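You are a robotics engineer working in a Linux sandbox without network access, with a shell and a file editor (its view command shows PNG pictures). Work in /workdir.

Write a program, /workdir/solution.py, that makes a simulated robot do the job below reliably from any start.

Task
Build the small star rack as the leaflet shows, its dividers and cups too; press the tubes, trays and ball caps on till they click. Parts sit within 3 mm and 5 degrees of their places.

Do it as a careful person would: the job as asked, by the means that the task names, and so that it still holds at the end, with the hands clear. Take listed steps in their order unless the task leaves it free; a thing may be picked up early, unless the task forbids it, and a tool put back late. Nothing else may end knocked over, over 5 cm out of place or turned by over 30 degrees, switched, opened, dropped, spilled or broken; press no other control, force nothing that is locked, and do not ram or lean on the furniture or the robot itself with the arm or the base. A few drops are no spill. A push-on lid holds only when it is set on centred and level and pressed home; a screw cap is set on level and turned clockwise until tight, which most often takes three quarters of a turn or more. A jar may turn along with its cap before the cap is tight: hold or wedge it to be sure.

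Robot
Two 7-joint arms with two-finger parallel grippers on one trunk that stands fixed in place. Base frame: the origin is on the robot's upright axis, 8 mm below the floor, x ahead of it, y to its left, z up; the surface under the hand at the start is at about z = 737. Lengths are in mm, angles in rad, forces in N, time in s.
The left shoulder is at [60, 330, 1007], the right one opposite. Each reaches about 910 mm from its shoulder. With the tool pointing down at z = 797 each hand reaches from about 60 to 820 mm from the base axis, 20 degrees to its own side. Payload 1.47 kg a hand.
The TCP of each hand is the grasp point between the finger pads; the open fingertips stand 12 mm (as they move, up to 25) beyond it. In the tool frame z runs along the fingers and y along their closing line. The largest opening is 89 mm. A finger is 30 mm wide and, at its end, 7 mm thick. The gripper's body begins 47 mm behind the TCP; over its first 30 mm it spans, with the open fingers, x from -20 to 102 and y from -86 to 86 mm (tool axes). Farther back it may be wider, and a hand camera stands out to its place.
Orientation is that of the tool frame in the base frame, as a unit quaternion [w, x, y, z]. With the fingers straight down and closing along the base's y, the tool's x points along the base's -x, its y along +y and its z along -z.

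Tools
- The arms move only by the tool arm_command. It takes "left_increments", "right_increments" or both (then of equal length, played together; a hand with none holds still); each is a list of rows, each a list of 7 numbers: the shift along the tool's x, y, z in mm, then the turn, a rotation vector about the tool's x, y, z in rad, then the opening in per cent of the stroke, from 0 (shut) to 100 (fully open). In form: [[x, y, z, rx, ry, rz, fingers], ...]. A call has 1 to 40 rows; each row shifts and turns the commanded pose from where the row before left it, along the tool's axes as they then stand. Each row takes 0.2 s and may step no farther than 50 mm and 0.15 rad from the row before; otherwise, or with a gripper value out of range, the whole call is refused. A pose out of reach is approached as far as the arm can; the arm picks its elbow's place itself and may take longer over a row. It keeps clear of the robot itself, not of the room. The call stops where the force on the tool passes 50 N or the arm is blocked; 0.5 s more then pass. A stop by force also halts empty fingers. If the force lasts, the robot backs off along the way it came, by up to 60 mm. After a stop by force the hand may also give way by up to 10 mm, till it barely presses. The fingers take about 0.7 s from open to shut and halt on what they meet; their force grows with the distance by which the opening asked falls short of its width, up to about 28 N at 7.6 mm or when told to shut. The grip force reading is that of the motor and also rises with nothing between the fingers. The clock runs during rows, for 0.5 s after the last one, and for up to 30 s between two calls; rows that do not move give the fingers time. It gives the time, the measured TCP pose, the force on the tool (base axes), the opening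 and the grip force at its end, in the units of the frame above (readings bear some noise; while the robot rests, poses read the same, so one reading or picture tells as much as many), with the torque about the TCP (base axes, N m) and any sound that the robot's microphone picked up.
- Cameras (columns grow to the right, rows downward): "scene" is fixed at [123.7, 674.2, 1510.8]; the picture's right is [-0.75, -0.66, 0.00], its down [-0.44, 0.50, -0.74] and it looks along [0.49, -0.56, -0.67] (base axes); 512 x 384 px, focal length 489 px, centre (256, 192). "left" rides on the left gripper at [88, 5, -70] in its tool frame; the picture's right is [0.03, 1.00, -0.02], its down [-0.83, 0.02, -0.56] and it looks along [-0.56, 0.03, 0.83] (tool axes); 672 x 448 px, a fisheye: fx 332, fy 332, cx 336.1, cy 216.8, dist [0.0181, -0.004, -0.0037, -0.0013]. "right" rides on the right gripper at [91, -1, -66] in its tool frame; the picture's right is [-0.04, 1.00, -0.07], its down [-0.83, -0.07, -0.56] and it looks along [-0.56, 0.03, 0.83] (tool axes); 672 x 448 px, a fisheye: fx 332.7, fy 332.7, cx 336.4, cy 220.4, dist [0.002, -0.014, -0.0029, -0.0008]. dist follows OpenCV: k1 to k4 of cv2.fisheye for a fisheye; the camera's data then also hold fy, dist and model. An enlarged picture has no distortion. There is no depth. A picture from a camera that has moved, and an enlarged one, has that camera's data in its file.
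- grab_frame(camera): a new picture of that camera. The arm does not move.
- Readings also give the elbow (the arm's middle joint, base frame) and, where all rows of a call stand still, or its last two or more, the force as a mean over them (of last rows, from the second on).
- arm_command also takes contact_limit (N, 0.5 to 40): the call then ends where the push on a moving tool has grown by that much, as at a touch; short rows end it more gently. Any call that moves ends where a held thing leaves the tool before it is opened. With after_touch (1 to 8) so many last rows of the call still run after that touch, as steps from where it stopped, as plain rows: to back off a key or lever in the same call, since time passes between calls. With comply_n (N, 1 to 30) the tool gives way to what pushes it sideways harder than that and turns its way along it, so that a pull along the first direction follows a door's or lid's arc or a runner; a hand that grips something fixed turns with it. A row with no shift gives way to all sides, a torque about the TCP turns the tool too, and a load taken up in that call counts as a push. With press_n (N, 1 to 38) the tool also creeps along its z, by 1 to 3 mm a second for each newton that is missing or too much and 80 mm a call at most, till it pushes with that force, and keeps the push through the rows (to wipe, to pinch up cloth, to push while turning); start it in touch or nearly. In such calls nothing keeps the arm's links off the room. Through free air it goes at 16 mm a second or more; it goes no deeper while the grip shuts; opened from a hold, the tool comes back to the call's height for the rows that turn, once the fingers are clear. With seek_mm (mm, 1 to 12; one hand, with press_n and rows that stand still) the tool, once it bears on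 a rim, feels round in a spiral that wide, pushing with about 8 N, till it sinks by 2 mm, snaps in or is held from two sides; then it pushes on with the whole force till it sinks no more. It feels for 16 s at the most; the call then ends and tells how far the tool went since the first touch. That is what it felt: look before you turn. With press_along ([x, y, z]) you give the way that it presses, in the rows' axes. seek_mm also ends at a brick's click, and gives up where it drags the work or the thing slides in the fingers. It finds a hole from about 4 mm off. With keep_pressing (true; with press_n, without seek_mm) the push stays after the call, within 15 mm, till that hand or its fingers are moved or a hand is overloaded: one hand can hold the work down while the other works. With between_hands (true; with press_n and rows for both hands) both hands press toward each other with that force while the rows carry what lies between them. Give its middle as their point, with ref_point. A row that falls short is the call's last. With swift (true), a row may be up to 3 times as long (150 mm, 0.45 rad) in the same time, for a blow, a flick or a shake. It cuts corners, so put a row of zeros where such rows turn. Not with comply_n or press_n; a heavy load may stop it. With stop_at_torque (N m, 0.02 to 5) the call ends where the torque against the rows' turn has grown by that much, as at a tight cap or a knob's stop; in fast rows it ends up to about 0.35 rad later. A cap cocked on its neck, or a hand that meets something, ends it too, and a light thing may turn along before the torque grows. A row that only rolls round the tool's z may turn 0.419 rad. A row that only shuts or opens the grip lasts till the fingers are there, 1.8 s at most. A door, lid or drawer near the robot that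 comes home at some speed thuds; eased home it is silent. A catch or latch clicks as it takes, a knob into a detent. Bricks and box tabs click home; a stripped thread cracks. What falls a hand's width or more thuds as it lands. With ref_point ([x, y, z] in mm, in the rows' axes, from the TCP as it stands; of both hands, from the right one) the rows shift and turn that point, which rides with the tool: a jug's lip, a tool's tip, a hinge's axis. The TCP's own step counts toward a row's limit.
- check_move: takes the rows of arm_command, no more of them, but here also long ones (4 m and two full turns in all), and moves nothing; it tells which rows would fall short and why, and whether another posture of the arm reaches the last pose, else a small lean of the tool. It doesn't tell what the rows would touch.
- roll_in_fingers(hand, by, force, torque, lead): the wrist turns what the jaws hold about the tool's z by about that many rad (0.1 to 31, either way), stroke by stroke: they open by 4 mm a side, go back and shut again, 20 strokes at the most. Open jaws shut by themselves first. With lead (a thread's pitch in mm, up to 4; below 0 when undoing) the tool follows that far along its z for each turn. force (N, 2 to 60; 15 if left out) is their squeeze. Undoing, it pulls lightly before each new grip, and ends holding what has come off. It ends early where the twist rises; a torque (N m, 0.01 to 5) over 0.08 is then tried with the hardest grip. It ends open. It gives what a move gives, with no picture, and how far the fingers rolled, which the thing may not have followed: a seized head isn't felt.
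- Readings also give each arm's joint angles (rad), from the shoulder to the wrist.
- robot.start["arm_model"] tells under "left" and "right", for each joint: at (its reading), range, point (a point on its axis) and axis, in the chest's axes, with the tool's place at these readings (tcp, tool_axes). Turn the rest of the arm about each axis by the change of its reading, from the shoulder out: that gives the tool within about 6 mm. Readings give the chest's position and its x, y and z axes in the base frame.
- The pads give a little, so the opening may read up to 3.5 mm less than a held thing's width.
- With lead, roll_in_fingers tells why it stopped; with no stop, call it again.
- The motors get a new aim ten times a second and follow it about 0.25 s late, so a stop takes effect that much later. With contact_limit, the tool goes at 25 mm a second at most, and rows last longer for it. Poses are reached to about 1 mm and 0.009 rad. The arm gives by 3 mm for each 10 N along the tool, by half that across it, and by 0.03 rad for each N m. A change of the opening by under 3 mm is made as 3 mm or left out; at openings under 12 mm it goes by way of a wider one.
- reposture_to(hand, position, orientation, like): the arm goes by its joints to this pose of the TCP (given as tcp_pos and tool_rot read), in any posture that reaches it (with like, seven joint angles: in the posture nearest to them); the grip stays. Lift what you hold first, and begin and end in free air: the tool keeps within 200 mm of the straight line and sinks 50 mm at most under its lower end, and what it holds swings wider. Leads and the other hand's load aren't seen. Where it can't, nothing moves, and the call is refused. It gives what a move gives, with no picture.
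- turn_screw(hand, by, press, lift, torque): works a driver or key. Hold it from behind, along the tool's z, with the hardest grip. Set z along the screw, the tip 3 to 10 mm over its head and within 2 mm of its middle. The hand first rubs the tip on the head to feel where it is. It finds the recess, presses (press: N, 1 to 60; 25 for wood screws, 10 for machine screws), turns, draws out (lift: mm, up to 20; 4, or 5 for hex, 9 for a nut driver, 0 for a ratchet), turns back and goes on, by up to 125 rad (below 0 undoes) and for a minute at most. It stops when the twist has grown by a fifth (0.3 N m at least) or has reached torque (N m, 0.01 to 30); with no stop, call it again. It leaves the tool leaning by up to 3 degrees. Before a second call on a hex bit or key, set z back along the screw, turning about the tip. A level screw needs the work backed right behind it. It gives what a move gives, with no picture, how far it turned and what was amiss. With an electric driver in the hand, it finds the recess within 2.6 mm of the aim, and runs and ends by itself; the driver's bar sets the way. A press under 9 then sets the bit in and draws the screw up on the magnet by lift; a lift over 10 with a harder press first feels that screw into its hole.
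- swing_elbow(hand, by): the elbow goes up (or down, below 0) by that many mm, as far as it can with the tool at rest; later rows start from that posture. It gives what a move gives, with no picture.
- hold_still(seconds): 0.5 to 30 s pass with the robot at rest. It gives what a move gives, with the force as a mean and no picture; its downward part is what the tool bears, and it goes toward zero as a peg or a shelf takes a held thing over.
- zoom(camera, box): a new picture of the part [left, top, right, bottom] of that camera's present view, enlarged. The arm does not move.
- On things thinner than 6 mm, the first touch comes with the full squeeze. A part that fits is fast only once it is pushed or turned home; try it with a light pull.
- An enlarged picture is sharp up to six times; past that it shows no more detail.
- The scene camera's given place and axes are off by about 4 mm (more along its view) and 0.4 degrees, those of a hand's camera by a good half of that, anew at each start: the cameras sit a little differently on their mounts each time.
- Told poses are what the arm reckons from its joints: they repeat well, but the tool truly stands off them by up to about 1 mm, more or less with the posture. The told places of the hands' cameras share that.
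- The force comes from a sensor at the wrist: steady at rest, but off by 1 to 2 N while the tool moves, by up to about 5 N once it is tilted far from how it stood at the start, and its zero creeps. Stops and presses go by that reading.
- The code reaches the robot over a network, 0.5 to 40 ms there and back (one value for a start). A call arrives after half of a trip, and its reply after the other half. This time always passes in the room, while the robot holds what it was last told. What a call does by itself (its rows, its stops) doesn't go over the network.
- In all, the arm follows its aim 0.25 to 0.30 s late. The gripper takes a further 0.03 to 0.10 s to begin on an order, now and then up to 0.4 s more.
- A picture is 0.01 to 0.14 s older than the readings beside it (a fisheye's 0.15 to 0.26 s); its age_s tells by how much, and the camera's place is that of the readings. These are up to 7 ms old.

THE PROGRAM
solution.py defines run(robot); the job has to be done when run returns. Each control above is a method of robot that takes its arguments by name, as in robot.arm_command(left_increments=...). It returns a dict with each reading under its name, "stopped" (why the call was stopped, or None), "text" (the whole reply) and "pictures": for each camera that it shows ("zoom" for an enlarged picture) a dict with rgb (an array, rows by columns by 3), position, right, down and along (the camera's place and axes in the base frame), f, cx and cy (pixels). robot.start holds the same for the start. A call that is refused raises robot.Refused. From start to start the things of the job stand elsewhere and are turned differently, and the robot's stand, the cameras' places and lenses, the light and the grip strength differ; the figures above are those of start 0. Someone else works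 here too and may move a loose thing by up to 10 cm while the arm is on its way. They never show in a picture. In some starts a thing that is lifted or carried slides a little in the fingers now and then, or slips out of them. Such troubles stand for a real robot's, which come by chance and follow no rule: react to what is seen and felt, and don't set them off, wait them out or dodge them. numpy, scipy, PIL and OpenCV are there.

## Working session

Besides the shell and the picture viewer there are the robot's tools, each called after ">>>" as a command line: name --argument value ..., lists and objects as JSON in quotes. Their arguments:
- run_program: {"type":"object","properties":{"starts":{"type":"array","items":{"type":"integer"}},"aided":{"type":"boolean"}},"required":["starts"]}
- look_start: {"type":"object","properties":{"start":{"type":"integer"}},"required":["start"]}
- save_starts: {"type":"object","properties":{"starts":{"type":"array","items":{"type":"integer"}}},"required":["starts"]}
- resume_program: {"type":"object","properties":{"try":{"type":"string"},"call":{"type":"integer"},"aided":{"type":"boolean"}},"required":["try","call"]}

Start 0 reads:
t: 0.0
left_tcp_pos: [459.1, 59.8, 1021.0]
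left_tool_rot: [0.0, 0.0, 1.0, 0.0]
left_wrist_force: [0.0, 0.0, 0.0]
left_wrist_torque: [0.0, 0.0, 0.0]
left_opening: 88.8
left_gripper_force: 0.0
left_joint angles: [0.464, 0.012, 0.131, 1.871, -0.002, 1.258, -2.545]
left_elbow: [107.0, 299.0, 1298.8]
right_tcp_pos: [445.9, -304.7, 1033.0]
right_tool_rot: [0.0, 0.001, 1.0, 0.0]
right_wrist_force: [0.0, 0.0, 0.0]
right_wrist_torque: [0.0, 0.0, 0.0]
right_opening: 88.8
right_gripper_force: 0.2
right_joint angles: [1.44, -0.771, -1.004, 2.122, -0.63, 1.515, -2.505]
right_elbow: [79.9, -518.0, 1237.1]
chest position: [-0.1, 0.0, 1007.0]
chest axes: [[1.0, 0.0, 0.0], [0.0, 1.0, 0.0], [0.0, 0.0, 1.0]]
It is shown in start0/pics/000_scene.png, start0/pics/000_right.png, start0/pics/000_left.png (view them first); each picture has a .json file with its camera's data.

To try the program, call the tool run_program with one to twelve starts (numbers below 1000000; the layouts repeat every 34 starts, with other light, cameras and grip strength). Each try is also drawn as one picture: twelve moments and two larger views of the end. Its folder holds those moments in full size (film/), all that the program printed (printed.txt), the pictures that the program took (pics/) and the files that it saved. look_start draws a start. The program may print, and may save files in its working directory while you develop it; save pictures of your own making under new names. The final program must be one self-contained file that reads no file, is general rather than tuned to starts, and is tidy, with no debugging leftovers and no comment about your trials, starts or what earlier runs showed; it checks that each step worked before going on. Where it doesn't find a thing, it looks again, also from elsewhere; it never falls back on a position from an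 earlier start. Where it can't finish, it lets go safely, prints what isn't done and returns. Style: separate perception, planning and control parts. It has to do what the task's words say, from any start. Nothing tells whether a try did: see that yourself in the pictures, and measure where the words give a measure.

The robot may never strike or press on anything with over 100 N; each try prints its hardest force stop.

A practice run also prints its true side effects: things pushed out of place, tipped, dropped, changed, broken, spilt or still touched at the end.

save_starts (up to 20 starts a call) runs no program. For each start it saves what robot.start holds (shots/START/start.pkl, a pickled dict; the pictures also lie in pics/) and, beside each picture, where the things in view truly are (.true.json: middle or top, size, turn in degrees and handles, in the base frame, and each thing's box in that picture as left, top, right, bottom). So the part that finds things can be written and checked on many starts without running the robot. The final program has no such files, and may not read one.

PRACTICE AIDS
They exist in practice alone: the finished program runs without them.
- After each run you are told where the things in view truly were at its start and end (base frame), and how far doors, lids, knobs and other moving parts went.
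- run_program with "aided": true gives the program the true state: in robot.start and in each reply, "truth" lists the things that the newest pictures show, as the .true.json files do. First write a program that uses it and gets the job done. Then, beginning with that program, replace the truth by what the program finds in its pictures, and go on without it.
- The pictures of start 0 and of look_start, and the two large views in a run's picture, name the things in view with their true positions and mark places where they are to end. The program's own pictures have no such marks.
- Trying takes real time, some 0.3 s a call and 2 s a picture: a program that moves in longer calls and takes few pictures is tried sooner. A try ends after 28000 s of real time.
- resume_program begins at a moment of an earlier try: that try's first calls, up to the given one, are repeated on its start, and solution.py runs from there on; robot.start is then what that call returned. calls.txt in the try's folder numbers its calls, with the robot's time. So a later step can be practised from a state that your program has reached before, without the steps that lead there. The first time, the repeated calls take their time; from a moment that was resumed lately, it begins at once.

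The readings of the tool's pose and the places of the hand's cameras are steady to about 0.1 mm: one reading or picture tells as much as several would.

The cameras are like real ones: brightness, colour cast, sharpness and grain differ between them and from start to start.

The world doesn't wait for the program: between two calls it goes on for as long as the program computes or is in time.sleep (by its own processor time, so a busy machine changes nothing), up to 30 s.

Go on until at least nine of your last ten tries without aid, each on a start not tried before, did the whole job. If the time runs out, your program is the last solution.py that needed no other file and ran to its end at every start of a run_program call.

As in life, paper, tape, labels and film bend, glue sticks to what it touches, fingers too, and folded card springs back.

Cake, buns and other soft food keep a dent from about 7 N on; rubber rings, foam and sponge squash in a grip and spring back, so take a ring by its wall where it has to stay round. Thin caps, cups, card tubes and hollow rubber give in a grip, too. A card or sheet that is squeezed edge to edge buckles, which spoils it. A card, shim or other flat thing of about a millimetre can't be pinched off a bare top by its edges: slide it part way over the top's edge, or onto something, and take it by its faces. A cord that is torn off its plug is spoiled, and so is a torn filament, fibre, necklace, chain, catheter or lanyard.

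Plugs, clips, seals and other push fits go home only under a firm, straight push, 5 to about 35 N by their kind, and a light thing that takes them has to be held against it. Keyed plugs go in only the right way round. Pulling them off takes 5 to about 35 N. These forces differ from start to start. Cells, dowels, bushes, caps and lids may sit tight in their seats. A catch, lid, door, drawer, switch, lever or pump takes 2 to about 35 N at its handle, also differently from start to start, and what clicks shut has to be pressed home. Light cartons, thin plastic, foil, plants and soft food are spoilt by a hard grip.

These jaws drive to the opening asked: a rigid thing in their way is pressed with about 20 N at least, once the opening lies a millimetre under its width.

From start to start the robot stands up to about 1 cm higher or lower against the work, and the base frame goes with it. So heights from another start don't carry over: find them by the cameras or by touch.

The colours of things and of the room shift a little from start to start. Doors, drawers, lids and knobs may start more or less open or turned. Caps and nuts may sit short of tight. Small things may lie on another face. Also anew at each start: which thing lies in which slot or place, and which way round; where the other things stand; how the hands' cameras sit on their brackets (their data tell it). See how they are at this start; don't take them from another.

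```bash
cd /workdir; ls -laR . | head -50; cat start0/pics/*.json; nproc; free -g; python3 -V
```

```text
.:
total 16
drwxr-xr-x  4 agent agent 4096 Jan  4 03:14 .
drwxr-xr-x 22 root  root  4096 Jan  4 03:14 ..
drwxr-xr-x  2 agent agent 4096 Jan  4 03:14 pics
drwxr-xr-x  3 agent agent 4096 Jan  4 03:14 start0

./pics:
total 8
drwxr-xr-x 2 agent agent 4096 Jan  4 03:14 .
drwxr-xr-x 4 agent agent 4096 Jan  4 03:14 ..

./start0:
total 12
drwxr-xr-x 3 agent agent 4096 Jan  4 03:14 .
drwxr-xr-x 4 agent agent 4096 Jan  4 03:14 ..
drwxr-xr-x 2 agent agent 4096 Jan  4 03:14 pics

./start0/pics:
total 1256
drwxr-xr-x 2 agent agent   4096 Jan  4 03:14 .
drwxr-xr-x 3 agent agent   4096 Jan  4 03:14 ..
-rw-r--r-- 1 agent agent    272 Jan  1  1970 000_left.json
-rw-r--r-- 1 agent agent 453843 Jan  1  1970 000_left.png
-rw-r--r-- 1 agent agent    273 Jan  1  1970 000_right.json
-rw-r--r-- 1 agent agent 458469 Jan  1  1970 000_right.png
-rw-r--r-- 1 agent agent    197 Jan  1  1970 000_scene.json
-rw-r--r-- 1 agent agent 351728 Jan  1  1970 000_scene.png
{"position": [371.0, 66.2, 1091.0], "right": [-0.0301, 0.9994, 0.0182], "down": [0.8302, 0.0149, 0.5572], "along": [0.5566, 0.0319, -0.8302], "f": 332.0, "cx": 336.1, "cy": 216.8, "fy": 332.0, "dist": [0.0181, -0.004, -0.0037, -0.0013], "model": "fisheye", "age_s": 0.207}{"position": [355.5, -305.2, 1098.3], "right": [0.0438, 0.9968, 0.0669], "down": [0.8292, -0.0735, 0.5542], "along": [0.5573, 0.0313, -0.8297], "f": 332.7, "cx": 336.4, "cy": 220.4, "fy": 332.7, "dist": [0.002, -0.014, -0.0029, -0.0008], "model": "fisheye", "age_s": 0.245}{"position": [123.7, 674.2, 1510.8], "right": [-0.7526, -0.6585, 0.0], "down": [-0.4404, 0.5033, -0.7435], "along": [0.4896, -0.5595, -0.6688], "f": 488.6, "cx": 256.0, "cy": 192.0, "age_s": 0.131}2
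               total        used        free      shared  buff/cache   available
Mem:               3           0           3           0           0           3
Swap:              0           0           0
Python 3.13.15
```

View /workdir/start0/pics/000_scene.png

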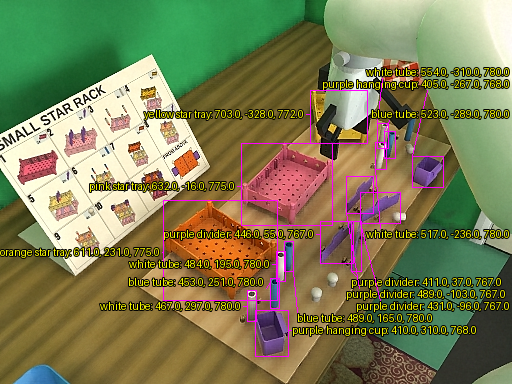

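View /workdir/start0/pics/000_right.png

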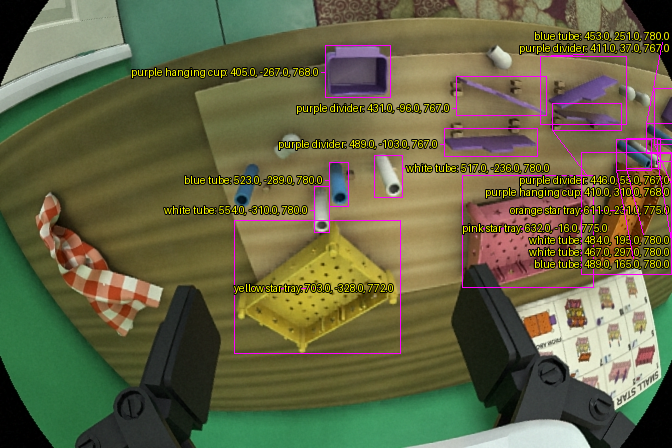

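View /workdir/start0/pics/000_left.png

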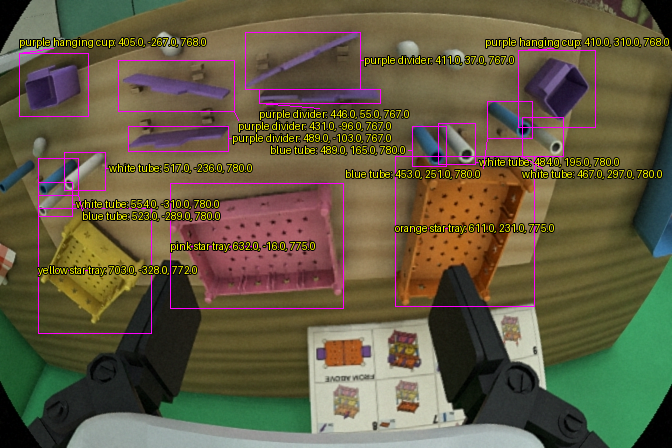

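>>> save_starts --starts '[0,1,2,3,4,5,6,7,8,9,10,11,12,13,14,15,16,17,18,19]'

```text
shots/0: start.pkl, pics/000_scene.true.json, pics/000_right.true.json, pics/000_left.true.json
shots/1: start.pkl, pics/000_scene.true.json, pics/000_right.true.json, pics/000_left.true.json
shots/2: start.pkl, pics/000_scene.true.json, pics/000_right.true.json, pics/000_left.true.json
shots/3: start.pkl, pics/000_scene.true.json, pics/000_right.true.json, pics/000_left.true.json
shots/4: start.pkl, pics/000_scene.true.json, pics/000_right.true.json, pics/000_left.true.json
shots/5: start.pkl, pics/000_scene.true.json, pics/000_right.true.json, pics/000_left.true.json
shots/6: start.pkl, pics/000_scene.true.json, pics/000_right.true.json, pics/000_left.true.json
shots/7: start.pkl, pics/000_scene.true.json, pics/000_right.true.json, pics/000_left.true.json
shots/8: start.pkl, pics/000_scene.true.json, pics/000_right.true.json, pics/000_left.true.json
shots/9: start.pkl, pics/000_scene.true.json, pics/000_right.true.json, pics/000_left.true.json
shots/10: start.pkl, pics/000_scene.true.json, pics/000_right.true.json, pics/000_left.true.json
shots/11: start.pkl, pics/000_scene.true.json, pics/000_right.true.json, pics/000_left.true.json
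shots/12: start.pkl, pics/000_scene.true.json, pics/000_right.true.json, pics/000_left.true.json
shots/13: start.pkl, pics/000_scene.true.json, pics/000_right.true.json, pics/000_left.true.json
shots/14: start.pkl, pics/000_scene.true.json, pics/000_right.true.json, pics/000_left.true.json
shots/15: start.pkl, pics/000_scene.true.json, pics/000_right.true.json, pics/000_left.true.json
shots/16: start.pkl, pics/000_scene.true.json, pics/000_right.true.json, pics/000_left.true.json
shots/17: start.pkl, pics/000_scene.true.json, pics/000_right.true.json, pics/000_left.true.json
shots/18: start.pkl, pics/000_scene.true.json, pics/000_right.true.json, pics/000_left.true.json
shots/19: start.pkl, pics/000_scene.true.json, pics/000_right.true.json, pics/000_left.true.json
```

>>> look_start --start 1

```text
t: 0.0
left_tcp_pos: [440.9, 142.2, 994.4]
left_tool_rot: [0.001, 0.0, 1.0, -0.001]
left_wrist_force: [0.0, 0.0, 0.0]
left_wrist_torque: [0.0, 0.0, 0.0]
left_opening: 88.8
left_gripper_force: 0.1
left_joint angles: [0.813, -0.178, -0.333, 2.143, -0.063, 1.168, -2.632]
left_elbow: [69.9, 344.1, 1304.0]
right_tcp_pos: [455.2, -259.4, 1000.3]
right_tool_rot: [0.0, 0.0, 1.0, 0.0]
right_wrist_force: [0.0, 0.0, 0.0]
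right_wrist_torque: [0.0, 0.0, 0.0]
right_opening: 88.8
right_gripper_force: 0.0
right_joint angles: [1.559, -0.707, -1.093, 2.162, -0.627, 1.395, -2.429]
right_elbow: [103.8, -501.9, 1246.0]
chest position: [0.0, -0.0, 1007.2]
chest axes: [[1.0, -0.0004, 0.0], [0.0004, 1.0, 0.0], [0.0, 0.0, 1.0]]
pictures: runs/002_start1/pics/000_scene.png, runs/002_start1/pics/000_right.png, runs/002_start1/pics/000_left.png
```

```bash
cd /workdir; ls -R shots/0; cat shots/0/pics/000_scene.true.json; echo; cat shots/0/pics/000_left.true.json; echo;  python3 -c "
import pickle
d=pickle.load(open('shots/0/start.pkl','rb'))
for k,v in d.items():
    if k!='pictures': print(k,v)
    else:
        for c,p in v.items(): print(c,{a:(b if a!='rgb' else b.shape) for a,b in p.items()})
"; pip list 2>/dev/null; which gcc g++ cc clang
```

```text
shots/0:
pics
start.pkl

shots/0/pics:
000_left.json
000_left.png
000_left.true.json
000_right.json
000_right.png
000_right.true.json
000_scene.json
000_scene.png
000_scene.true.json
{"time_s": 0.0, "things": [{"name": "pink star tray", "centre": [632.0, -16.0, 775.0], "size": [192.0, 136.0, 60.0], "yaw": 99.0, "tilt": 0, "foot_top_z": [745.0, 805.0], "box": [241, 143, 332, 225]}, {"name": "purple divider", "centre": [446.0, 55.0, 767.0], "size": [3.0, 116.0, 43.0], "yaw": -179.0, "tilt": 0, "foot_top_z": [745.0, 788.0], "box": [320, 221, 353, 263]}, {"name": "purple divider", "centre": [411.0, 37.0, 767.0], "size": [3.0, 116.0, 43.0], "yaw": -155.0, "tilt": 0, "foot_top_z": [745.0, 788.0], "box": [351, 221, 361, 271]}, {"name": "purple divider", "centre": [489.0, -103.0, 767.0], "size": [3.0, 116.0, 43.0], "yaw": -177.0, "tilt": 0, "foot_top_z": [745.0, 788.0], "box": [346, 176, 373, 213]}, {"name": "purple divider", "centre": [431.0, -96.0, 767.0],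 "size": [3.0, 116.0, 43.0], "yaw": 166.0, "tilt": 0, "foot_top_z": [745.0, 788.0], "box": [360, 192, 400, 223]}, {"name": "purple hanging cup", "centre": [410.0, 310.0, 768.0], "size": [46.0, 56.0, 46.0], "yaw": 56.0, "tilt": 0, "foot_top_z": [745.0, 791.0], "box": [255, 310, 288, 356]}, {"name": "purple hanging cup", "centre": [405.0, -267.0, 768.0], "size": [46.0, 56.0, 46.0], "yaw": -1.0, "tilt": 0, "foot_top_z": [745.0, 791.0], "box": [412, 156, 443, 187]}, {"name": "yellow star tray", "centre": [703.0, -328.0, 772.0], "size": [192.0, 136.0, 60.0], "yaw": 130.0, "tilt": 3, "foot_top_z": [737.0, 806.0], "box": [310, 90, 367, 143]}, {"name": "orange star tray", "centre": [611.0, 231.0, 775.0], "size": [192.0, 136.0, 60.0], "yaw": 0.0, "tilt": 0, "foot_top_z": [745.0, 805.0], "box": [163, 200, 277, 300]}, {"name": "white tube", "centre": [554.0, -310.0, 780.0], "size": [16.0, 16.0, 70.0], "yaw": -96.0, "tilt": 0, "foot_top_z": [745.0, 815.0], "box": [377, 123, 388, 148]}, {"name": "white tube", "centre": [484.0, 195.0, 780.0], "size": [16.0, 16.0, 70.0], "yaw": -15.0, "tilt": 0, "foot_top_z": [745.0, 815.0], "box": [276, 251, 285, 281]}, {"name": "white tube", "centre": [467.0, 297.0, 780.0], "size": [16.0, 16.0, 70.0], "yaw": -154.0, "tilt": 0, "foot_top_z": [745.0, 815.0], "box": [247, 290, 256, 321]}, {"name": "white tube", "centre": [517.0, -236.0, 780.0], "size": [16.0, 16.0, 70.0], "yaw": -20.0, "tilt": 0, "foot_top_z": [745.0, 815.0], "box": [375, 142, 386, 169]}, {"name": "blue tube", "centre": [453.0, 251.0, 780.0], "size": [16.0, 16.0, 70.0], "yaw": 70.0, "tilt": 0, "foot_top_z": [745.0, 815.0], "box": [270, 278, 279, 308]}, {"name": "blue tube", "centre": [523.0, -289.0, 780.0], "size": [16.0, 16.0, 70.0], "yaw": 96.0, "tilt": 0, "foot_top_z": [745.0, 815.0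], "box": [384, 131, 395, 158]}, {"name": "blue tube", "centre": [489.0, 165.0, 780.0], "size": [16.0, 16.0, 70.0], "yaw": -101.0, "tilt": 0, "foot_top_z": [745.0, 815.0], "box": [284, 241, 293, 271]}]}
{"time_s": 0.0, "things": [{"name": "pink star tray", "centre": [632.0, -16.0, 775.0], "size": [192.0, 136.0, 60.0], "yaw": 99.0, "tilt": 0, "foot_top_z": [745.0, 805.0], "box": [170, 183, 343, 308]}, {"name": "purple divider", "centre": [446.0, 55.0, 767.0], "size": [3.0, 116.0, 43.0], "yaw": -179.0, "tilt": 0, "foot_top_z": [745.0, 788.0], "box": [259, 89, 380, 103]}, {"name": "purple divider", "centre": [411.0, 37.0, 767.0], "size": [3.0, 116.0, 43.0], "yaw": -155.0, "tilt": 0, "foot_top_z": [745.0, 788.0], "box": [245, 32, 360, 89]}, {"name": "purple divider", "centre": [489.0, -103.0, 767.0], "size": [3.0, 116.0, 43.0], "yaw": -177.0, "tilt": 0, "foot_top_z": [745.0, 788.0], "box": [128, 126, 228, 151]}, {"name": "purple divider", "centre": [431.0, -96.0, 767.0], "size": [3.0, 116.0, 43.0], "yaw": 166.0, "tilt": 0, "foot_top_z": [745.0, 788.0], "box": [118, 60, 234, 111]}, {"name": "purple hanging cup", "centre": [410.0, 310.0, 768.0], "size": [46.0, 56.0, 46.0], "yaw": 56.0, "tilt": 0, "foot_top_z": [745.0, 791.0], "box": [518, 50, 595, 127]}, {"name": "purple hanging cup", "centre": [405.0, -267.0, 768.0], "size": [46.0, 56.0, 46.0], "yaw": -1.0, "tilt": 0, "foot_top_z": [745.0, 791.0], "box": [19, 53, 88, 116]}, {"name": "yellow star tray", "centre": [703.0, -328.0, 772.0], "size": [192.0, 136.0, 60.0], "yaw": 130.0, "tilt": 3, "foot_top_z": [737.0, 806.0], "box": [38, 208, 151, 333]}, {"name": "orange star tray", "centre": [611.0, 231.0, 775.0], "size": [192.0, 136.0, 60.0], "yaw": 0.0, "tilt": 0, "foot_top_z": [745.0, 805.0], "box": [395, 156, 534, 306]}, {"name":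 "white tube", "centre": [554.0, -310.0, 780.0], "size": [16.0, 16.0, 70.0], "yaw": -96.0, "tilt": 0, "foot_top_z": [745.0, 815.0], "box": [38, 182, 72, 216]}, {"name": "white tube", "centre": [484.0, 195.0, 780.0], "size": [16.0, 16.0, 70.0], "yaw": -15.0, "tilt": 0, "foot_top_z": [745.0, 815.0], "box": [438, 123, 475, 164]}, {"name": "white tube", "centre": [467.0, 297.0, 780.0], "size": [16.0, 16.0, 70.0], "yaw": -154.0, "tilt": 0, "foot_top_z": [745.0, 815.0], "box": [522, 117, 563, 156]}, {"name": "white tube", "centre": [517.0, -236.0, 780.0], "size": [16.0, 16.0, 70.0], "yaw": -20.0, "tilt": 0, "foot_top_z": [745.0, 815.0], "box": [64, 152, 105, 190]}, {"name": "blue tube", "centre": [453.0, 251.0, 780.0], "size": [16.0, 16.0, 70.0], "yaw": 70.0, "tilt": 0, "foot_top_z": [745.0, 815.0], "box": [487, 101, 532, 138]}, {"name": "blue tube", "centre": [523.0, -289.0, 780.0], "size": [16.0, 16.0, 70.0], "yaw": 96.0, "tilt": 0, "foot_top_z": [745.0, 815.0], "box": [38, 158, 78, 195]}, {"name": "blue tube", "centre": [489.0, 165.0, 780.0], "size": [16.0, 16.0, 70.0], "yaw": -101.0, "tilt": 0, "foot_top_z": [745.0, 815.0], "box": [412, 126, 446, 166]}]}
stopped None
text t: 0.0
left_tcp_pos: [459.1, 59.8, 1021.0]
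left_tool_rot: [0.0, 0.0, 1.0, 0.0]
left_wrist_force: [0.0, 0.0, 0.0]
left_wrist_torque: [0.0, 0.0, 0.0]
left_opening: 88.8
left_gripper_force: 0.0
left_joint angles: [0.464, 0.012, 0.131, 1.871, -0.002, 1.258, -2.545]
left_elbow: [107.0, 299.0, 1298.8]
right_tcp_pos: [445.9, -304.7, 1033.0]
right_tool_rot: [0.0, 0.001, 1.0, 0.0]
right_wrist_force: [0.0, 0.0, 0.0]
right_wrist_torque: [0.0, 0.0, 0.0]
right_opening: 88.8
right_gripper_force: 0.2
right_joint angles: [1.44, -0.771, -1.004, 2.122, -0.63, 1.515, -2.505]
right_elbow: [79.9, -518.0, 1237.1]
chest position: [-0.1, 0.0, 1007.0]
chest axes: [[1.0, 0.0, 0.0], [0.0, 1.0, 0.0], [0.0, 0.0, 1.0]]
t 0.0
left_tcp_pos [459.1, 59.8, 1021.0]
left_tool_rot [0.0, 0.0, 1.0, 0.0]
left_wrist_force [0.0, 0.0, 0.0]
left_wrist_torque [0.0, 0.0, 0.0]
left_opening 88.8
left_gripper_force 0.0
left_joint angles [0.464, 0.012, 0.131, 1.871, -0.002, 1.258, -2.545]
left_elbow [107.0, 299.0, 1298.8]
right_tcp_pos [445.9, -304.7, 1033.0]
right_tool_rot [0.0, 0.001, 1.0, 0.0]
right_wrist_force [0.0, 0.0, 0.0]
right_wrist_torque [0.0, 0.0, 0.0]
right_opening 88.8
right_gripper_force 0.2
right_joint angles [1.44, -0.771, -1.004, 2.122, -0.63, 1.515, -2.505]
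right_elbow [79.9, -518.0, 1237.1]
chest position [-0.1, 0.0, 1007.0]
chest axes [[1.0, 0.0, 0.0], [0.0, 1.0, 0.0], [0.0, 0.0, 1.0]]
scene {'position': array([ 123.7,  674.2, 1510.8]), 'right': array([-0.7526, -0.6585,  0.    ]), 'down': array([-0.4404,  0.5033, -0.7435]), 'along': array([ 0.4896, -0.5595, -0.6688]), 'f': 488.6, 'cx': 256.0, 'cy': 192.0, 'age_s': 0.131, 'rgb': (384, 512, 3)}
right {'position': array([ 355.5, -305.2, 1098.3]), 'right': array([0.0438, 0.9968, 0.0669]), 'down': array([ 0.8292, -0.0735,  0.5542]), 'along': array([ 0.5573,  0.0313, -0.8297]), 'f': 332.7, 'cx': 336.4, 'cy': 220.4, 'fy': 332.7, 'dist': array([ 0.002 , -0.014 , -0.0029, -0.0008]), 'model': 'fisheye', 'age_s': 0.245, 'rgb': (448, 672, 3)}
left {'position': array([ 371. ,   66.2, 1091. ]), 'right': array([-0.0301,  0.9994,  0.0182]), 'down': array([0.8302, 0.0149, 0.5572]), 'along': array([ 0.5566,  0.0319, -0.8302]), 'f': 332.0, 'cx': 336.1, 'cy': 216.8, 'fy': 332.0, 'dist': array([ 0.0181, -0.004 , -0.0037, -0.0013]), 'model': 'fisheye', 'age_s': 0.207, 'rgb': (448, 672, 3)}
arm_model {'left': {'at': [0.46461, 0.01239, 0.13107, 1.87082, -0.00209, 1.25821, -2.54504], 'range': [[-3.05433, 3.05433], [-2.02458, 2.05949], [-3.05433, 3.05433], [-0.05236, 3.15905], [-3.05433, 3.05433], [-1.65806, 3.10669], [-3.05433, 3.05433]], 'point': [[60.0, 330.0, 0.0], [60.0, 330.0, 0.0], [63.2, 328.4, 293.0], [106.7, 298.9, 292.3], [396.2, 102.6, 260.9], [396.2, 102.6, 260.9], [459.1, 59.9, 163.9]], 'axis': [[0.0, 0.0, -1.0], [0.4481, 0.894, 0.0], [-0.0111, 0.0056, -0.9999], [0.5611, 0.8277, -0.0016], [-0.7874, 0.5344, 0.3073], [0.5617, 0.8274, 0.0004], [-0.0004, -0.0001, 1.0]], 'slides': [False, False, False, False, False, False, False], 'tcp': [459.1, 60.0, 14.1], 'tool_axes': [[-1.0, -0.0002,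 -0.0004], [-0.0002, 1.0, 0.0001], [0.0004, 0.0001, -1.0]]}, 'right': {'at': [1.43972, -0.77161, -1.00426, 2.12197, -0.63006, 1.51442, -2.50472], 'range': [[-3.05433, 3.05433], [-2.02458, 2.05949], [-3.05433, 3.05433], [-0.05236, 3.15905], [-3.05433, 3.05433], [-1.65806, 3.10669], [-3.05433, 3.05433]], 'point': [[60.0, -330.0, 0.0], [60.0, -330.0, 0.0], [33.3, -532.6, 210.0], [79.9, -518.3, 229.7], [384.9, -349.8, 272.8], [384.9, -349.8, 272.8], [446.0, -304.7, 175.8]], 'axis': [[0.0, 0.0, 1.0], [-0.9914, 0.1306, 0.0], [-0.0911, -0.6913, 0.7168], [-0.4531, 0.6697, 0.5884], [0.8032, 0.5931, -0.0566], [-0.594, 0.8045, 0.0002], [-0.0003, 0.0, -1.0]], 'slides': [False, False, False, False, False, False, False], 'tcp': [446.0, -304.7, 26.0], 'tool_axes': [[-1.0, 0.0009, 0.0003], [0.0009, 1.0, 0.0], [-0.0003, 0.0, -1.0]]}}which: no gcc in (/usr/local/sbin:/usr/local/bin:/usr/sbin:/usr/bin:/sbin:/bin)
which: no g++ in (/usr/local/sbin:/usr/local/bin:/usr/sbin:/usr/bin:/sbin:/bin)
which: no cc in (/usr/local/sbin:/usr/local/bin:/usr/sbin:/usr/bin:/sbin:/bin)
which: no clang in (/usr/local/sbin:/usr/local/bin:/usr/sbin:/usr/bin:/sbin:/bin)
```

View /workdir/runs/002_start1/pics/000_scene.png

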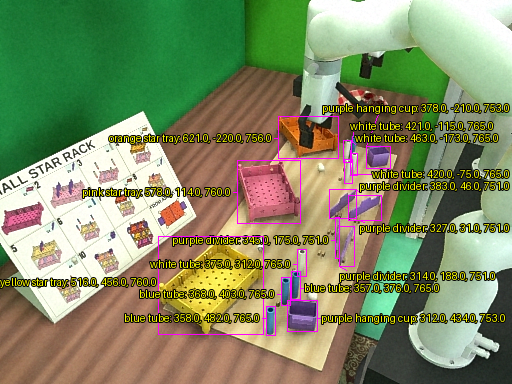

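```bash
cd /workdir; cat > solution.py <<'E'
import numpy as np
from PIL import Image
def run(robot):
    def z(cam,box,name):
        r=robot.zoom(camera=cam,box=box)
        p=r['pictures']['zoom']
        print(name,{k:(v if k!='rgb' else v.shape) for k,v in p.items()}); print(r['text'])
        Image.fromarray(p['rgb']).save(name+'.png')
    z('scene',[0,50,220,280],'leaf_all')
    for i,(x,y) in enumerate([(0,120),(60,90),(110,60),(20,180),(80,140),(130,120)]):
        z('scene',[x,y,x+100,y+85],'leaf_%d'%i)
    z('left',[300,300,560,448],'leaf_l')
    z('left',[160,170,350,320],'pink')
    z('left',[380,150,550,320],'orange')
    z('left',[230,20,400,120],'div')
    z('right',[310,30,410,110],'cup')
    z('left',[380,30,600,170],'tubes')
    print([k for k in dir(robot) if not k.startswith('_')])
E
python3 - <<'E'
import json,glob
for s in range(20):
    d={}
    for c in ['scene','left','right']:
        for t in json.load(open(f'/workdir/shots/{s}/pics/000_{c}.true.json'))['things']:
            d[(t['name'],tuple(t['centre']))]=t
    print('---',s,len(d))
    for k,t in sorted(d.items()):
        print('  ',t['name'],t['centre'],t['size'],t['yaw'],t['tilt'],t['foot_top_z'],{a:b for a,b in t.items() if a not in('name','centre','size','yaw','tilt','foot_top_z','box')}) if s<6 or 'tray' in t['name'] else None
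E
```

```text
--- 0 16
   blue tube [453.0, 251.0, 780.0] [16.0, 16.0, 70.0] 70.0 0 [745.0, 815.0] {}
   blue tube [489.0, 165.0, 780.0] [16.0, 16.0, 70.0] -101.0 0 [745.0, 815.0] {}
   blue tube [523.0, -289.0, 780.0] [16.0, 16.0, 70.0] 96.0 0 [745.0, 815.0] {}
   orange star tray [611.0, 231.0, 775.0] [192.0, 136.0, 60.0] 0.0 0 [745.0, 805.0] {}
   pink star tray [632.0, -16.0, 775.0] [192.0, 136.0, 60.0] 99.0 0 [745.0, 805.0] {}
   purple divider [411.0, 37.0, 767.0] [3.0, 116.0, 43.0] -155.0 0 [745.0, 788.0] {}
   purple divider [431.0, -96.0, 767.0] [3.0, 116.0, 43.0] 166.0 0 [745.0, 788.0] {}
   purple divider [446.0, 55.0, 767.0] [3.0, 116.0, 43.0] -179.0 0 [745.0, 788.0] {}
   purple divider [489.0, -103.0, 767.0] [3.0, 116.0, 43.0] -177.0 0 [745.0, 788.0] {}
   purple hanging cup [405.0, -267.0, 768.0] [46.0, 56.0, 46.0] -1.0 0 [745.0, 791.0] {}
   purple hanging cup [410.0, 310.0, 768.0] [46.0, 56.0, 46.0] 56.0 0 [745.0, 791.0] {}
   white tube [467.0, 297.0, 780.0] [16.0, 16.0, 70.0] -154.0 0 [745.0, 815.0] {}
   white tube [484.0, 195.0, 780.0] [16.0, 16.0, 70.0] -15.0 0 [745.0, 815.0] {}
   white tube [517.0, -236.0, 780.0] [16.0, 16.0, 70.0] -20.0 0 [745.0, 815.0] {}
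   white tube [554.0, -310.0, 780.0] [16.0, 16.0, 70.0] -96.0 0 [745.0, 815.0] {}
   yellow star tray [703.0, -328.0, 772.0] [192.0, 136.0, 60.0] 130.0 3 [737.0, 806.0] {}
--- 1 16
   blue tube [357.0, 376.0, 765.0] [16.0, 16.0, 70.0] -19.0 0 [730.0, 800.0] {}
   blue tube [358.0, 482.0, 765.0] [16.0, 16.0, 70.0] 158.0 0 [730.0, 800.0] {}
   blue tube [368.0, 403.0, 765.0] [16.0, 16.0, 70.0] 36.0 0 [730.0, 800.0] {}
   orange star tray [621.0, -220.0, 756.0] [192.0, 136.0, 60.0] 139.0 3 [721.0, 790.0] {}
   pink star tray [578.0, 114.0, 760.0] [192.0, 136.0, 60.0] 132.0 0 [730.0, 790.0] {}
   purple divider [314.0, 188.0, 751.0] [3.0, 116.0, 43.0] -173.0 0 [730.0, 773.0] {}
   purple divider [327.0, 31.0, 751.0] [3.0, 116.0, 43.0] 157.0 0 [730.0, 773.0] {}
   purple divider [345.0, 175.0, 751.0] [3.0, 116.0, 43.0] -159.0 0 [730.0, 773.0] {}
   purple divider [383.0, 46.0, 751.0] [3.0, 116.0, 43.0] -12.0 0 [730.0, 773.0] {}
   purple hanging cup [312.0, 434.0, 753.0] [46.0, 56.0, 46.0] -66.0 0 [730.0, 776.0] {}
   purple hanging cup [378.0, -210.0, 753.0] [46.0, 56.0, 46.0] 135.0 0 [730.0, 776.0] {}
   white tube [375.0, 312.0, 765.0] [16.0, 16.0, 70.0] 146.0 0 [730.0, 800.0] {}
   white tube [420.0, -75.0, 765.0] [16.0, 16.0, 70.0] 23.0 0 [730.0, 800.0] {}
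   white tube [421.0, -115.0, 765.0] [16.0, 16.0, 70.0] -70.0 0 [730.0, 800.0] {}
   white tube [463.0, -173.0, 765.0] [16.0, 16.0, 70.0] 89.0 0 [730.0, 800.0] {}
   yellow star tray [516.0, 456.0, 760.0] [192.0, 136.0, 60.0] 84.0 0 [730.0, 790.0] {}
--- 2 16
   blue tube [468.0, 175.0, 774.0] [16.0, 16.0, 70.0] 75.0 0 [739.0, 809.0] {}
   blue tube [476.0, -179.0, 774.0] [16.0, 16.0, 70.0] 63.0 0 [739.0, 809.0] {}
   blue tube [497.0, 357.0, 774.0] [16.0, 16.0, 70.0] -47.0 0 [739.0, 809.0] {}
   orange star tray [636.0, -310.0, 769.0] [192.0, 136.0, 60.0] 48.0 0 [739.0, 800.0] {}
   pink star tray [625.0, -55.0, 769.0] [192.0, 136.0, 60.0] -35.0 0 [739.0, 800.0] {}
   purple divider [393.0, -81.0, 761.0] [3.0, 116.0, 43.0] -20.0 0 [739.0, 782.0] {}
   purple divider [402.0, 90.0, 761.0] [3.0, 116.0, 43.0] -34.0 0 [739.0, 782.0] {}
   purple divider [443.0, -83.0, 761.0] [3.0, 116.0, 43.0] 178.0 0 [739.0, 782.0] {}
   purple divider [449.0, 67.0, 761.0] [3.0, 116.0, 43.0] 178.0 0 [739.0, 782.0] {}
   purple hanging cup [394.0, -324.0, 762.0] [46.0, 56.0, 46.0] -93.0 0 [739.0, 785.0] {}
   purple hanging cup [417.0, 312.0, 762.0] [46.0, 56.0, 46.0] -54.0 0 [739.0, 785.0] {}
   white tube [453.0, -367.0, 774.0] [16.0, 16.0, 70.0] 72.0 0 [739.0, 809.0] {}
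   white tube [457.0, -289.0, 774.0] [16.0, 16.0, 70.0] 169.0 0 [739.0, 809.0] {}
   white tube [492.0, -251.0, 774.0] [16.0, 16.0, 70.0] 161.0 0 [739.0, 809.0] {}
   white tube [507.0, 294.0, 774.0] [16.0, 16.0, 70.0] 162.0 0 [739.0, 809.0] {}
   yellow star tray [611.0, 317.0, 766.0] [192.0, 136.0, 60.0] 78.0 3 [731.0, 800.0] {}
--- 3 16
   blue tube [453.0, -286.0, 764.0] [16.0, 16.0, 70.0] 117.0 0 [729.0, 799.0] {}
   blue tube [463.0, 232.0, 764.0] [16.0, 16.0, 70.0] -56.0 0 [729.0, 799.0] {}
   blue tube [463.0, 309.0, 764.0] [16.0, 16.0, 70.0] 135.0 0 [729.0, 799.0] {}
   orange star tray [582.0, 318.0, 759.0] [192.0, 136.0, 60.0] 94.0 0 [729.0, 789.0] {}
   pink star tray [605.0, 15.0, 759.0] [192.0, 136.0, 60.0] -79.0 0 [729.0, 789.0] {}
   purple divider [373.0, -52.0, 750.0] [3.0, 116.0, 43.0] -178.0 0 [729.0, 772.0] {}
   purple divider [379.0, 96.0, 750.0] [3.0, 116.0, 43.0] -179.0 0 [729.0, 772.0] {}
   purple divider [418.0, 99.0, 750.0] [3.0, 116.0, 43.0] -156.0 0 [729.0, 772.0] {}
   purple divider [419.0, -29.0, 750.0] [3.0, 116.0, 43.0] 29.0 0 [729.0, 772.0] {}
   purple hanging cup [381.0, 335.0, 752.0] [46.0, 56.0, 46.0] -161.0 0 [729.0, 775.0] {}
   purple hanging cup [431.0, -333.0, 752.0] [46.0, 56.0, 46.0] -5.0 0 [729.0, 775.0] {}
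   white tube [431.0, 281.0, 764.0] [16.0, 16.0, 70.0] -77.0 0 [729.0, 799.0] {}
   white tube [435.0, 368.0, 764.0] [16.0, 16.0, 70.0] 4.0 0 [729.0, 799.0] {}
   white tube [451.0, -226.0, 764.0] [16.0, 16.0, 70.0] -70.0 0 [729.0, 799.0] {}
   white tube [482.0, -172.0, 764.0] [16.0, 16.0, 70.0] 152.0 0 [729.0, 799.0] {}
   yellow star tray [644.0, -236.0, 755.0] [192.0, 136.0, 60.0] 160.0 3 [721.0, 789.0] {}
--- 4 16
   blue tube [353.0, -282.0, 777.0] [16.0, 16.0, 70.0] -160.0 0 [742.0, 812.0] {}
   blue tube [375.0, 90.0, 777.0] [16.0, 16.0, 70.0] -2.0 0 [742.0, 812.0] {}
   blue tube [380.0, 155.0, 777.0] [16.0, 16.0, 70.0] -66.0 0 [742.0, 812.0] {}
   orange star tray [530.0, 142.0, 772.0] [192.0, 136.0, 60.0] -98.0 0 [742.0, 802.0] {}
   pink star tray [537.0, -95.0, 768.0] [192.0, 136.0, 60.0] -173.0 3 [734.0, 803.0] {}
   purple divider [280.0, -166.0, 764.0] [3.0, 116.0, 43.0] 175.0 0 [742.0, 785.0] {}
   purple divider [308.0, -15.0, 764.0] [3.0, 116.0, 43.0] 177.0 0 [742.0, 785.0] {}
   purple divider [309.0, -177.0, 764.0] [3.0, 116.0, 43.0] 177.0 0 [742.0, 785.0] {}
   purple divider [343.0, -20.0, 764.0] [3.0, 116.0, 43.0] 159.0 0 [742.0, 785.0] {}
   purple hanging cup [281.0, -447.0, 765.0] [46.0, 56.0, 46.0] -93.0 0 [742.0, 788.0] {}
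   purple hanging cup [330.0, 268.0, 765.0] [46.0, 56.0, 46.0] -86.0 0 [742.0, 788.0] {}
   white tube [339.0, -382.0, 777.0] [16.0, 16.0, 70.0] 67.0 0 [742.0, 812.0] {}
   white tube [365.0, -333.0, 777.0] [16.0, 16.0, 70.0] 25.0 0 [742.0, 812.0] {}
   white tube [383.0, 219.0, 777.0] [16.0, 16.0, 70.0] -92.0 0 [742.0, 812.0] {}
   white tube [405.0, 246.0, 777.0] [16.0, 16.0, 70.0] 122.0 0 [742.0, 812.0] {}
   yellow star tray [495.0, -400.0, 772.0] [192.0, 136.0, 60.0] -39.0 0 [742.0, 802.0] {}
--- 5 16
   blue tube [429.0, -147.0, 778.0] [16.0, 16.0, 70.0] 49.0 0 [743.0, 813.0] {}
   blue tube [451.0, -101.0, 778.0] [16.0, 16.0, 70.0] -39.0 0 [743.0, 813.0] {}
   blue tube [466.0, 439.0, 778.0] [16.0, 16.0, 70.0] 122.0 0 [743.0, 813.0] {}
   orange star tray [593.0, -219.0, 773.0] [192.0, 136.0, 60.0] -53.0 0 [743.0, 804.0] {}
   pink star tray [576.0, 120.0, 773.0] [192.0, 136.0, 60.0] -90.0 0 [743.0, 803.0] {}
   purple divider [335.0, 147.0, 765.0] [3.0, 116.0, 43.0] -7.0 0 [743.0, 786.0] {}
   purple divider [356.0, 1.0, 765.0] [3.0, 116.0, 43.0] 148.0 0 [743.0, 786.0] {}
   purple divider [412.0, 156.0, 765.0] [3.0, 116.0, 43.0] -24.0 0 [743.0, 786.0] {}
   purple divider [420.0, 26.0, 765.0] [3.0, 116.0, 43.0] 178.0 0 [743.0, 786.0] {}
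   purple hanging cup [322.0, -213.0, 766.0] [46.0, 56.0, 46.0] 98.0 0 [743.0, 789.0] {}
   purple hanging cup [392.0, 339.0, 766.0] [46.0, 56.0, 46.0] -179.0 0 [743.0, 789.0] {}
   white tube [416.0, -210.0, 778.0] [16.0, 16.0, 70.0] 176.0 0 [743.0, 813.0] {}
   white tube [429.0, -256.0, 778.0] [16.0, 16.0, 70.0] -115.0 0 [743.0, 813.0] {}
   white tube [455.0, 391.0, 778.0] [16.0, 16.0, 70.0] -91.0 0 [743.0, 813.0] {}
   white tube [462.0, 253.0, 778.0] [16.0, 16.0, 70.0] 171.0 0 [743.0, 813.0] {}
   yellow star tray [589.0, 350.0, 773.0] [192.0, 136.0, 60.0] -1.0 0 [743.0, 803.0] {}
--- 6 16
   orange star tray [613.0, -328.0, 760.0] [192.0, 136.0, 60.0] 41.0 4 [725.0, 794.0] {}
   pink star tray [590.0, 2.0, 764.0] [192.0, 136.0, 60.0] -121.0 0 [734.0, 794.0] {}
   yellow star tray [642.0, 221.0, 764.0] [192.0, 136.0, 60.0] -179.0 0 [734.0, 794.0] {}
--- 7 16
   orange star tray [619.0, -445.0, 773.0] [192.0, 136.0, 60.0] 74.0 0 [743.0, 803.0] {}
   pink star tray [554.0, -228.0, 773.0] [192.0, 136.0, 60.0] 162.0 0 [743.0, 803.0] {}
   yellow star tray [632.0, 73.0, 773.0] [192.0, 136.0, 60.0] -11.0 0 [743.0, 803.0] {}
--- 8 16
   orange star tray [641.0, -384.0, 764.0] [192.0, 136.0, 60.0] -96.0 4 [730.0, 799.0] {}
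   pink star tray [602.0, -37.0, 768.0] [192.0, 136.0, 60.0] 177.0 0 [738.0, 798.0] {}
   yellow star tray [635.0, 185.0, 768.0] [192.0, 136.0, 60.0] 68.0 0 [738.0, 798.0] {}
--- 9 16
   orange star tray [601.0, 283.0, 771.0] [192.0, 136.0, 60.0] 89.0 0 [741.0, 801.0] {}
   pink star tray [619.0, 32.0, 771.0] [192.0, 136.0, 60.0] 112.0 0 [741.0, 801.0] {}
   yellow star tray [660.0, -290.0, 771.0] [192.0, 136.0, 60.0] 50.0 0 [741.0, 801.0] {}
--- 10 16
   orange star tray [555.0, -348.0, 769.0] [192.0, 136.0, 60.0] 18.0 4 [734.0, 803.0] {}
   pink star tray [551.0, -22.0, 773.0] [192.0, 136.0, 60.0] -55.0 0 [743.0, 803.0] {}
   yellow star tray [568.0, 245.0, 773.0] [192.0, 136.0, 60.0] -90.0 0 [743.0, 803.0] {}
--- 11 16
   orange star tray [661.0, -347.0, 759.0] [192.0, 136.0, 60.0] 37.0 0 [729.0, 789.0] {}
   pink star tray [593.0, -36.0, 759.0] [192.0, 136.0, 60.0] 70.0 0 [729.0, 789.0] {}
   yellow star tray [611.0, 202.0, 759.0] [192.0, 136.0, 60.0] 87.0 0 [729.0, 789.0] {}
--- 12 16
   orange star tray [575.0, 284.0, 770.0] [192.0, 136.0, 60.0] -83.0 0 [740.0, 800.0] {}
   pink star tray [570.0, 30.0, 770.0] [192.0, 136.0, 60.0] -118.0 0 [740.0, 800.0] {}
   yellow star tray [587.0, -202.0, 770.0] [192.0, 136.0, 60.0] 165.0 0 [740.0, 800.0] {}
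--- 13 16
   orange star tray [668.0, -293.0, 763.0] [192.0, 136.0, 60.0] 129.0 0 [733.0, 793.0] {}
   pink star tray [600.0, 28.0, 763.0] [192.0, 136.0, 60.0] -62.0 0 [733.0, 793.0] {}
   yellow star tray [603.0, 306.0, 763.0] [192.0, 136.0, 60.0] 160.0 0 [733.0, 793.0] {}
--- 14 16
   orange star tray [634.0, -271.0, 758.0] [192.0, 136.0, 60.0] 57.0 4 [724.0, 793.0] {}
   pink star tray [524.0, 76.0, 762.0] [192.0, 136.0, 60.0] 3.0 0 [732.0, 792.0] {}
   yellow star tray [530.0, 336.0, 762.0] [192.0, 136.0, 60.0] -154.0 0 [732.0, 792.0] {}
--- 15 16
   orange star tray [702.0, -278.0, 774.0] [192.0, 136.0, 60.0] -22.0 0 [744.0, 804.0] {}
   pink star tray [572.0, 57.0, 774.0] [192.0, 136.0, 60.0] -156.0 0 [744.0, 804.0] {}
   yellow star tray [589.0, 351.0, 771.0] [192.0, 136.0, 60.0] 91.0 3 [736.0, 805.0] {}
--- 16 16
   orange star tray [574.0, -213.0, 755.0] [192.0, 136.0, 60.0] -169.0 3 [721.0, 789.0] {}
   pink star tray [478.0, 32.0, 759.0] [192.0, 136.0, 60.0] -91.0 0 [729.0, 789.0] {}
   yellow star tray [545.0, 340.0, 755.0] [192.0, 136.0, 60.0] 122.0 4 [721.0, 790.0] {}
--- 17 16
   orange star tray [622.0, -452.0, 764.0] [192.0, 136.0, 60.0] 34.0 4 [730.0, 799.0] {}
   pink star tray [659.0, -124.0, 768.0] [192.0, 136.0, 60.0] 25.0 0 [738.0, 798.0] {}
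   yellow star tray [619.0, 169.0, 768.0] [192.0, 136.0, 60.0] 85.0 0 [738.0, 798.0] {}
--- 18 16
   orange star tray [547.0, 251.0, 768.0] [192.0, 136.0, 60.0] -38.0 0 [738.0, 798.0] {}
   pink star tray [602.0, -29.0, 768.0] [192.0, 136.0, 60.0] 81.0 0 [738.0, 798.0] {}
   yellow star tray [606.0, -343.0, 768.0] [192.0, 136.0, 60.0] 19.0 0 [738.0, 798.0] {}
--- 19 16
   orange star tray [737.0, -242.0, 766.0] [192.0, 136.0, 60.0] -71.0 4 [732.0, 801.0] {}
   pink star tray [683.0, -33.0, 770.0] [192.0, 136.0, 60.0] 8.0 0 [740.0, 800.0] {}
   yellow star tray [709.0, 209.0, 770.0] [192.0, 136.0, 60.0] 98.0 0 [740.0, 800.0] {}
```

>>> run_program --starts '[0]'

```text
start 0: the program ran to its end; ended at 2 s after 13 calls; force stops 0; side effects: none; picture: runs/003_start0/film.png
truly, at the start (base frame, mm): pink star tray middle [632.0, -16.0, 775.0], turned 99.0 degrees; purple divider middle [446.0, 55.0, 767.0], turned -179.0 degrees; purple divider middle [411.0, 37.0, 767.0], turned -155.0 degrees; purple divider middle [489.0, -103.0, 767.0], turned -177.0 degrees; purple divider middle [431.0, -96.0, 767.0], turned 166.0 degrees; purple hanging cup middle [410.0, 310.0, 768.0], turned 56.0 degrees; purple hanging cup middle [405.0, -267.0, 768.0], turned -1.0 degrees; yellow star tray middle [703.0, -328.0, 772.0], turned 130.0 degrees; orange star tray middle [611.0, 231.0, 775.0], turned 0.0 degrees; white tube middle [554.0, -310.0, 780.0], turned -96.0 degrees; white tube middle [484.0, 195.0, 780.0], turned -15.0 degrees; white tube middle [467.0, 297.0, 780.0], turned -154.0 degrees; white tube middle [517.0, -236.0, 780.0], turned -20.0 degrees; blue tube middle [453.0, 251.0, 780.0], turned 70.0 degrees; blue tube middle [523.0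, -289.0, 780.0], turned 96.0 degrees; blue tube middle [489.0, 165.0, 780.0], turned -101.0 degrees
truly, at the end (base frame, mm): pink star tray middle [632.0, -16.0, 775.0], turned 99.0 degrees; purple divider middle [446.0, 55.0, 767.0], turned -179.0 degrees; purple divider middle [411.0, 37.0, 767.0], turned -155.0 degrees; purple divider middle [489.0, -103.0, 767.0], turned -177.0 degrees; purple divider middle [431.0, -96.0, 767.0], turned 166.0 degrees; purple hanging cup middle [410.0, 310.0, 768.0], turned 56.0 degrees; purple hanging cup middle [405.0, -267.0, 768.0], turned -1.0 degrees; yellow star tray middle [703.0, -328.0, 772.0], turned 130.0 degrees; orange star tray middle [611.0, 231.0, 775.0], turned 0.0 degrees; white tube middle [554.0, -310.0, 780.0], turned -96.0 degrees; white tube middle [484.0, 195.0, 780.0], turned -15.0 degrees; white tube middle [467.0, 297.0, 780.0], turned -154.0 degrees; white tube middle [517.0, -236.0, 780.0], turned -20.0 degrees; blue tube middle [453.0, 251.0, 780.0], turned 70.0 degrees; blue tube middle [523.0, -289.0, 780.0], turned 96.0 degrees; blue tube middle [489.0, 165.0, 780.0], turned -101.0 degrees
 an f, cx and cy of its own
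leaf_4 {'position': array([ 123.7,  674.2, 1510.8]), 'right': array([-0.7526, -0.6585,  0.    ]), 'down': array([-0.4404,  0.5033, -0.7435]), 'along': array([ 0.4896, -0.5595, -0.6688]), 'f': 2207.1, 'cx': 825.2, 'cy': 234.9, 'age_s': 0.107, 'rgb': (384, 512, 3)}
4.52 times; it has an f, cx and cy of its own
leaf_5 {'position': array([ 123.7,  674.2, 1510.8]), 'right': array([-0.7526, -0.6585,  0.    ]), 'down': array([-0.4404,  0.5033, -0.7435]), 'along': array([ 0.4896, -0.5595, -0.6688]), 'f': 2207.1, 'cx': 599.3, 'cy': 325.3, 'age_s': 0.131, 'rgb': (384, 512, 3)}
4.52 times; it has an f, cx and cy of its own
leaf_l {'position': array([ 371. ,   66.2, 1091.1]), 'right': array([-0.0301,  0.9994,  0.0182]), 'down': array([0.8302, 0.0149, 0.5573]), 'along': array([ 0.5566,  0.0319, -0.8301]), 'f': 597.8, 'cx': 77.5, 'cy': -47.7, 'age_s': 0.207, 'rgb': (672, 672, 3)}
1.80 times; it has an f, cx and cy of its own
pink {'position': array([ 371. ,   66.2, 1091.1]), 'right': array([-0.0302,  0.9994,  0.0182]), 'down': array([0.8302, 0.0149, 0.5572]), 'along': array([ 0.5566,  0.0319, -0.8302]), 'f': 1037.3, 'cx': 626.9, 'cy': 232.9, 'age_s': 0.19, 'rgb': (672, 672, 3)}
3.12 times; it has an f, cx and cy of its own
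orange {'position': array([ 371. ,   66.2, 1091. ]), 'right': array([-0.0301,  0.9994,  0.0182]), 'down': array([0.8302, 0.0149, 0.5572]), 'along': array([ 0.5566,  0.0319, -0.8302]), 'f': 1048.9, 'cx': -139.8, 'cy': 263.9, 'age_s': 0.217, 'rgb': (672, 672, 3)}
3.16 times; it has an f, cx and cy of its own
div {'position': array([ 371. ,   66.2, 1091. ]), 'right': array([-0.0301,  0.9994,  0.0182]), 'down': array([0.8302, 0.0149, 0.5572]), 'along': array([ 0.5566,  0.0319, -0.8302]), 'f': 1129.2, 'cx': 423.1, 'cy': 897.9, 'age_s': 0.201, 'rgb': (672, 672, 3)}
3.40 times; it has an f, cx and cy of its own
cup {'position': array([ 355.5, -305.2, 1098.3]), 'right': array([0.0437, 0.9968, 0.0668]), 'down': array([ 0.8292, -0.0735,  0.5542]), 'along': array([ 0.5573,  0.0312, -0.8297]), 'f': 1953.4, 'cx': 175.3, 'cy': 1315.5, 'age_s': 0.219, 'rgb': (672, 672, 3)}
5.87 times; it has an f, cx and cy of its own
tubes {'position': array([ 371. ,   66.2, 1091.1]), 'right': array([-0.0301,  0.9994,  0.0182]), 'down': array([0.8302, 0.0149, 0.5573]), 'along': array([ 0.5566,  0.0319, -0.8302]), 'f': 643.6, 'cx': -86.1, 'cy': 650.0, 'age_s': 0.218, 'rgb': (672, 672, 3)}
1.94 times; it has an f, cx and cy of its own
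['Refused', 'start']
```

```bash
cd /workdir; ls -R runs/003_start0; cat runs/003_start0/calls.txt; python3 -c "
import scipy, cv2, numpy, PIL; print(scipy.__version__, cv2.__version__, numpy.__version__, PIL.__version__)
import importlib
for m in ['matplotlib','numba','torch','skimage','sklearn']:
    try: importlib.import_module(m); print(m,'ok')
    except Exception as e: print(m,'no')
"
```

```text
runs/003_start0:
calls.txt
cup.png
div.png
film
film.png
leaf_0.png
leaf_1.png
leaf_2.png
leaf_3.png
leaf_4.png
leaf_5.png
leaf_all.png
leaf_l.png
orange.png
pics
pink.png
printed.txt
solution.py
tubes.png

runs/003_start0/film:
00_0s.png
01_0s.png
02_0s.png
03_0s.png
04_0s.png
05_0s.png
06_2s.png
07_2s.png
08_2s.png
09_2s.png
10_2s.png
11_2s.png

runs/003_start0/pics:
000_left.json
000_left.png
000_right.json
000_right.png
000_scene.json
000_scene.png
001_zoom.json
001_zoom.png
002_zoom.json
002_zoom.png
003_zoom.json
003_zoom.png
004_zoom.json
004_zoom.png
005_zoom.json
005_zoom.png
006_zoom.json
006_zoom.png
007_zoom.json
007_zoom.png
008_zoom.json
008_zoom.png
009_zoom.json
009_zoom.png
010_zoom.json
010_zoom.png
011_zoom.json
011_zoom.png
012_zoom.json
012_zoom.png
013_zoom.json
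013_zoom.png
1 0.0 s zoom
2 0.1 s zoom
3 0.2 s zoom
4 0.3 s zoom
5 0.4 s zoom
6 0.5 s zoom
7 0.6 s zoom
8 0.7 s zoom
9 0.9 s zoom
10 1.2 s zoom
11 1.5 s zoom
12 1.7 s zoom
13 2.0 s zoom
1.16.1 4.12.0 2.3.5 12.3.0
matplotlib no
numba no
torch no
skimage no
sklearn no
```

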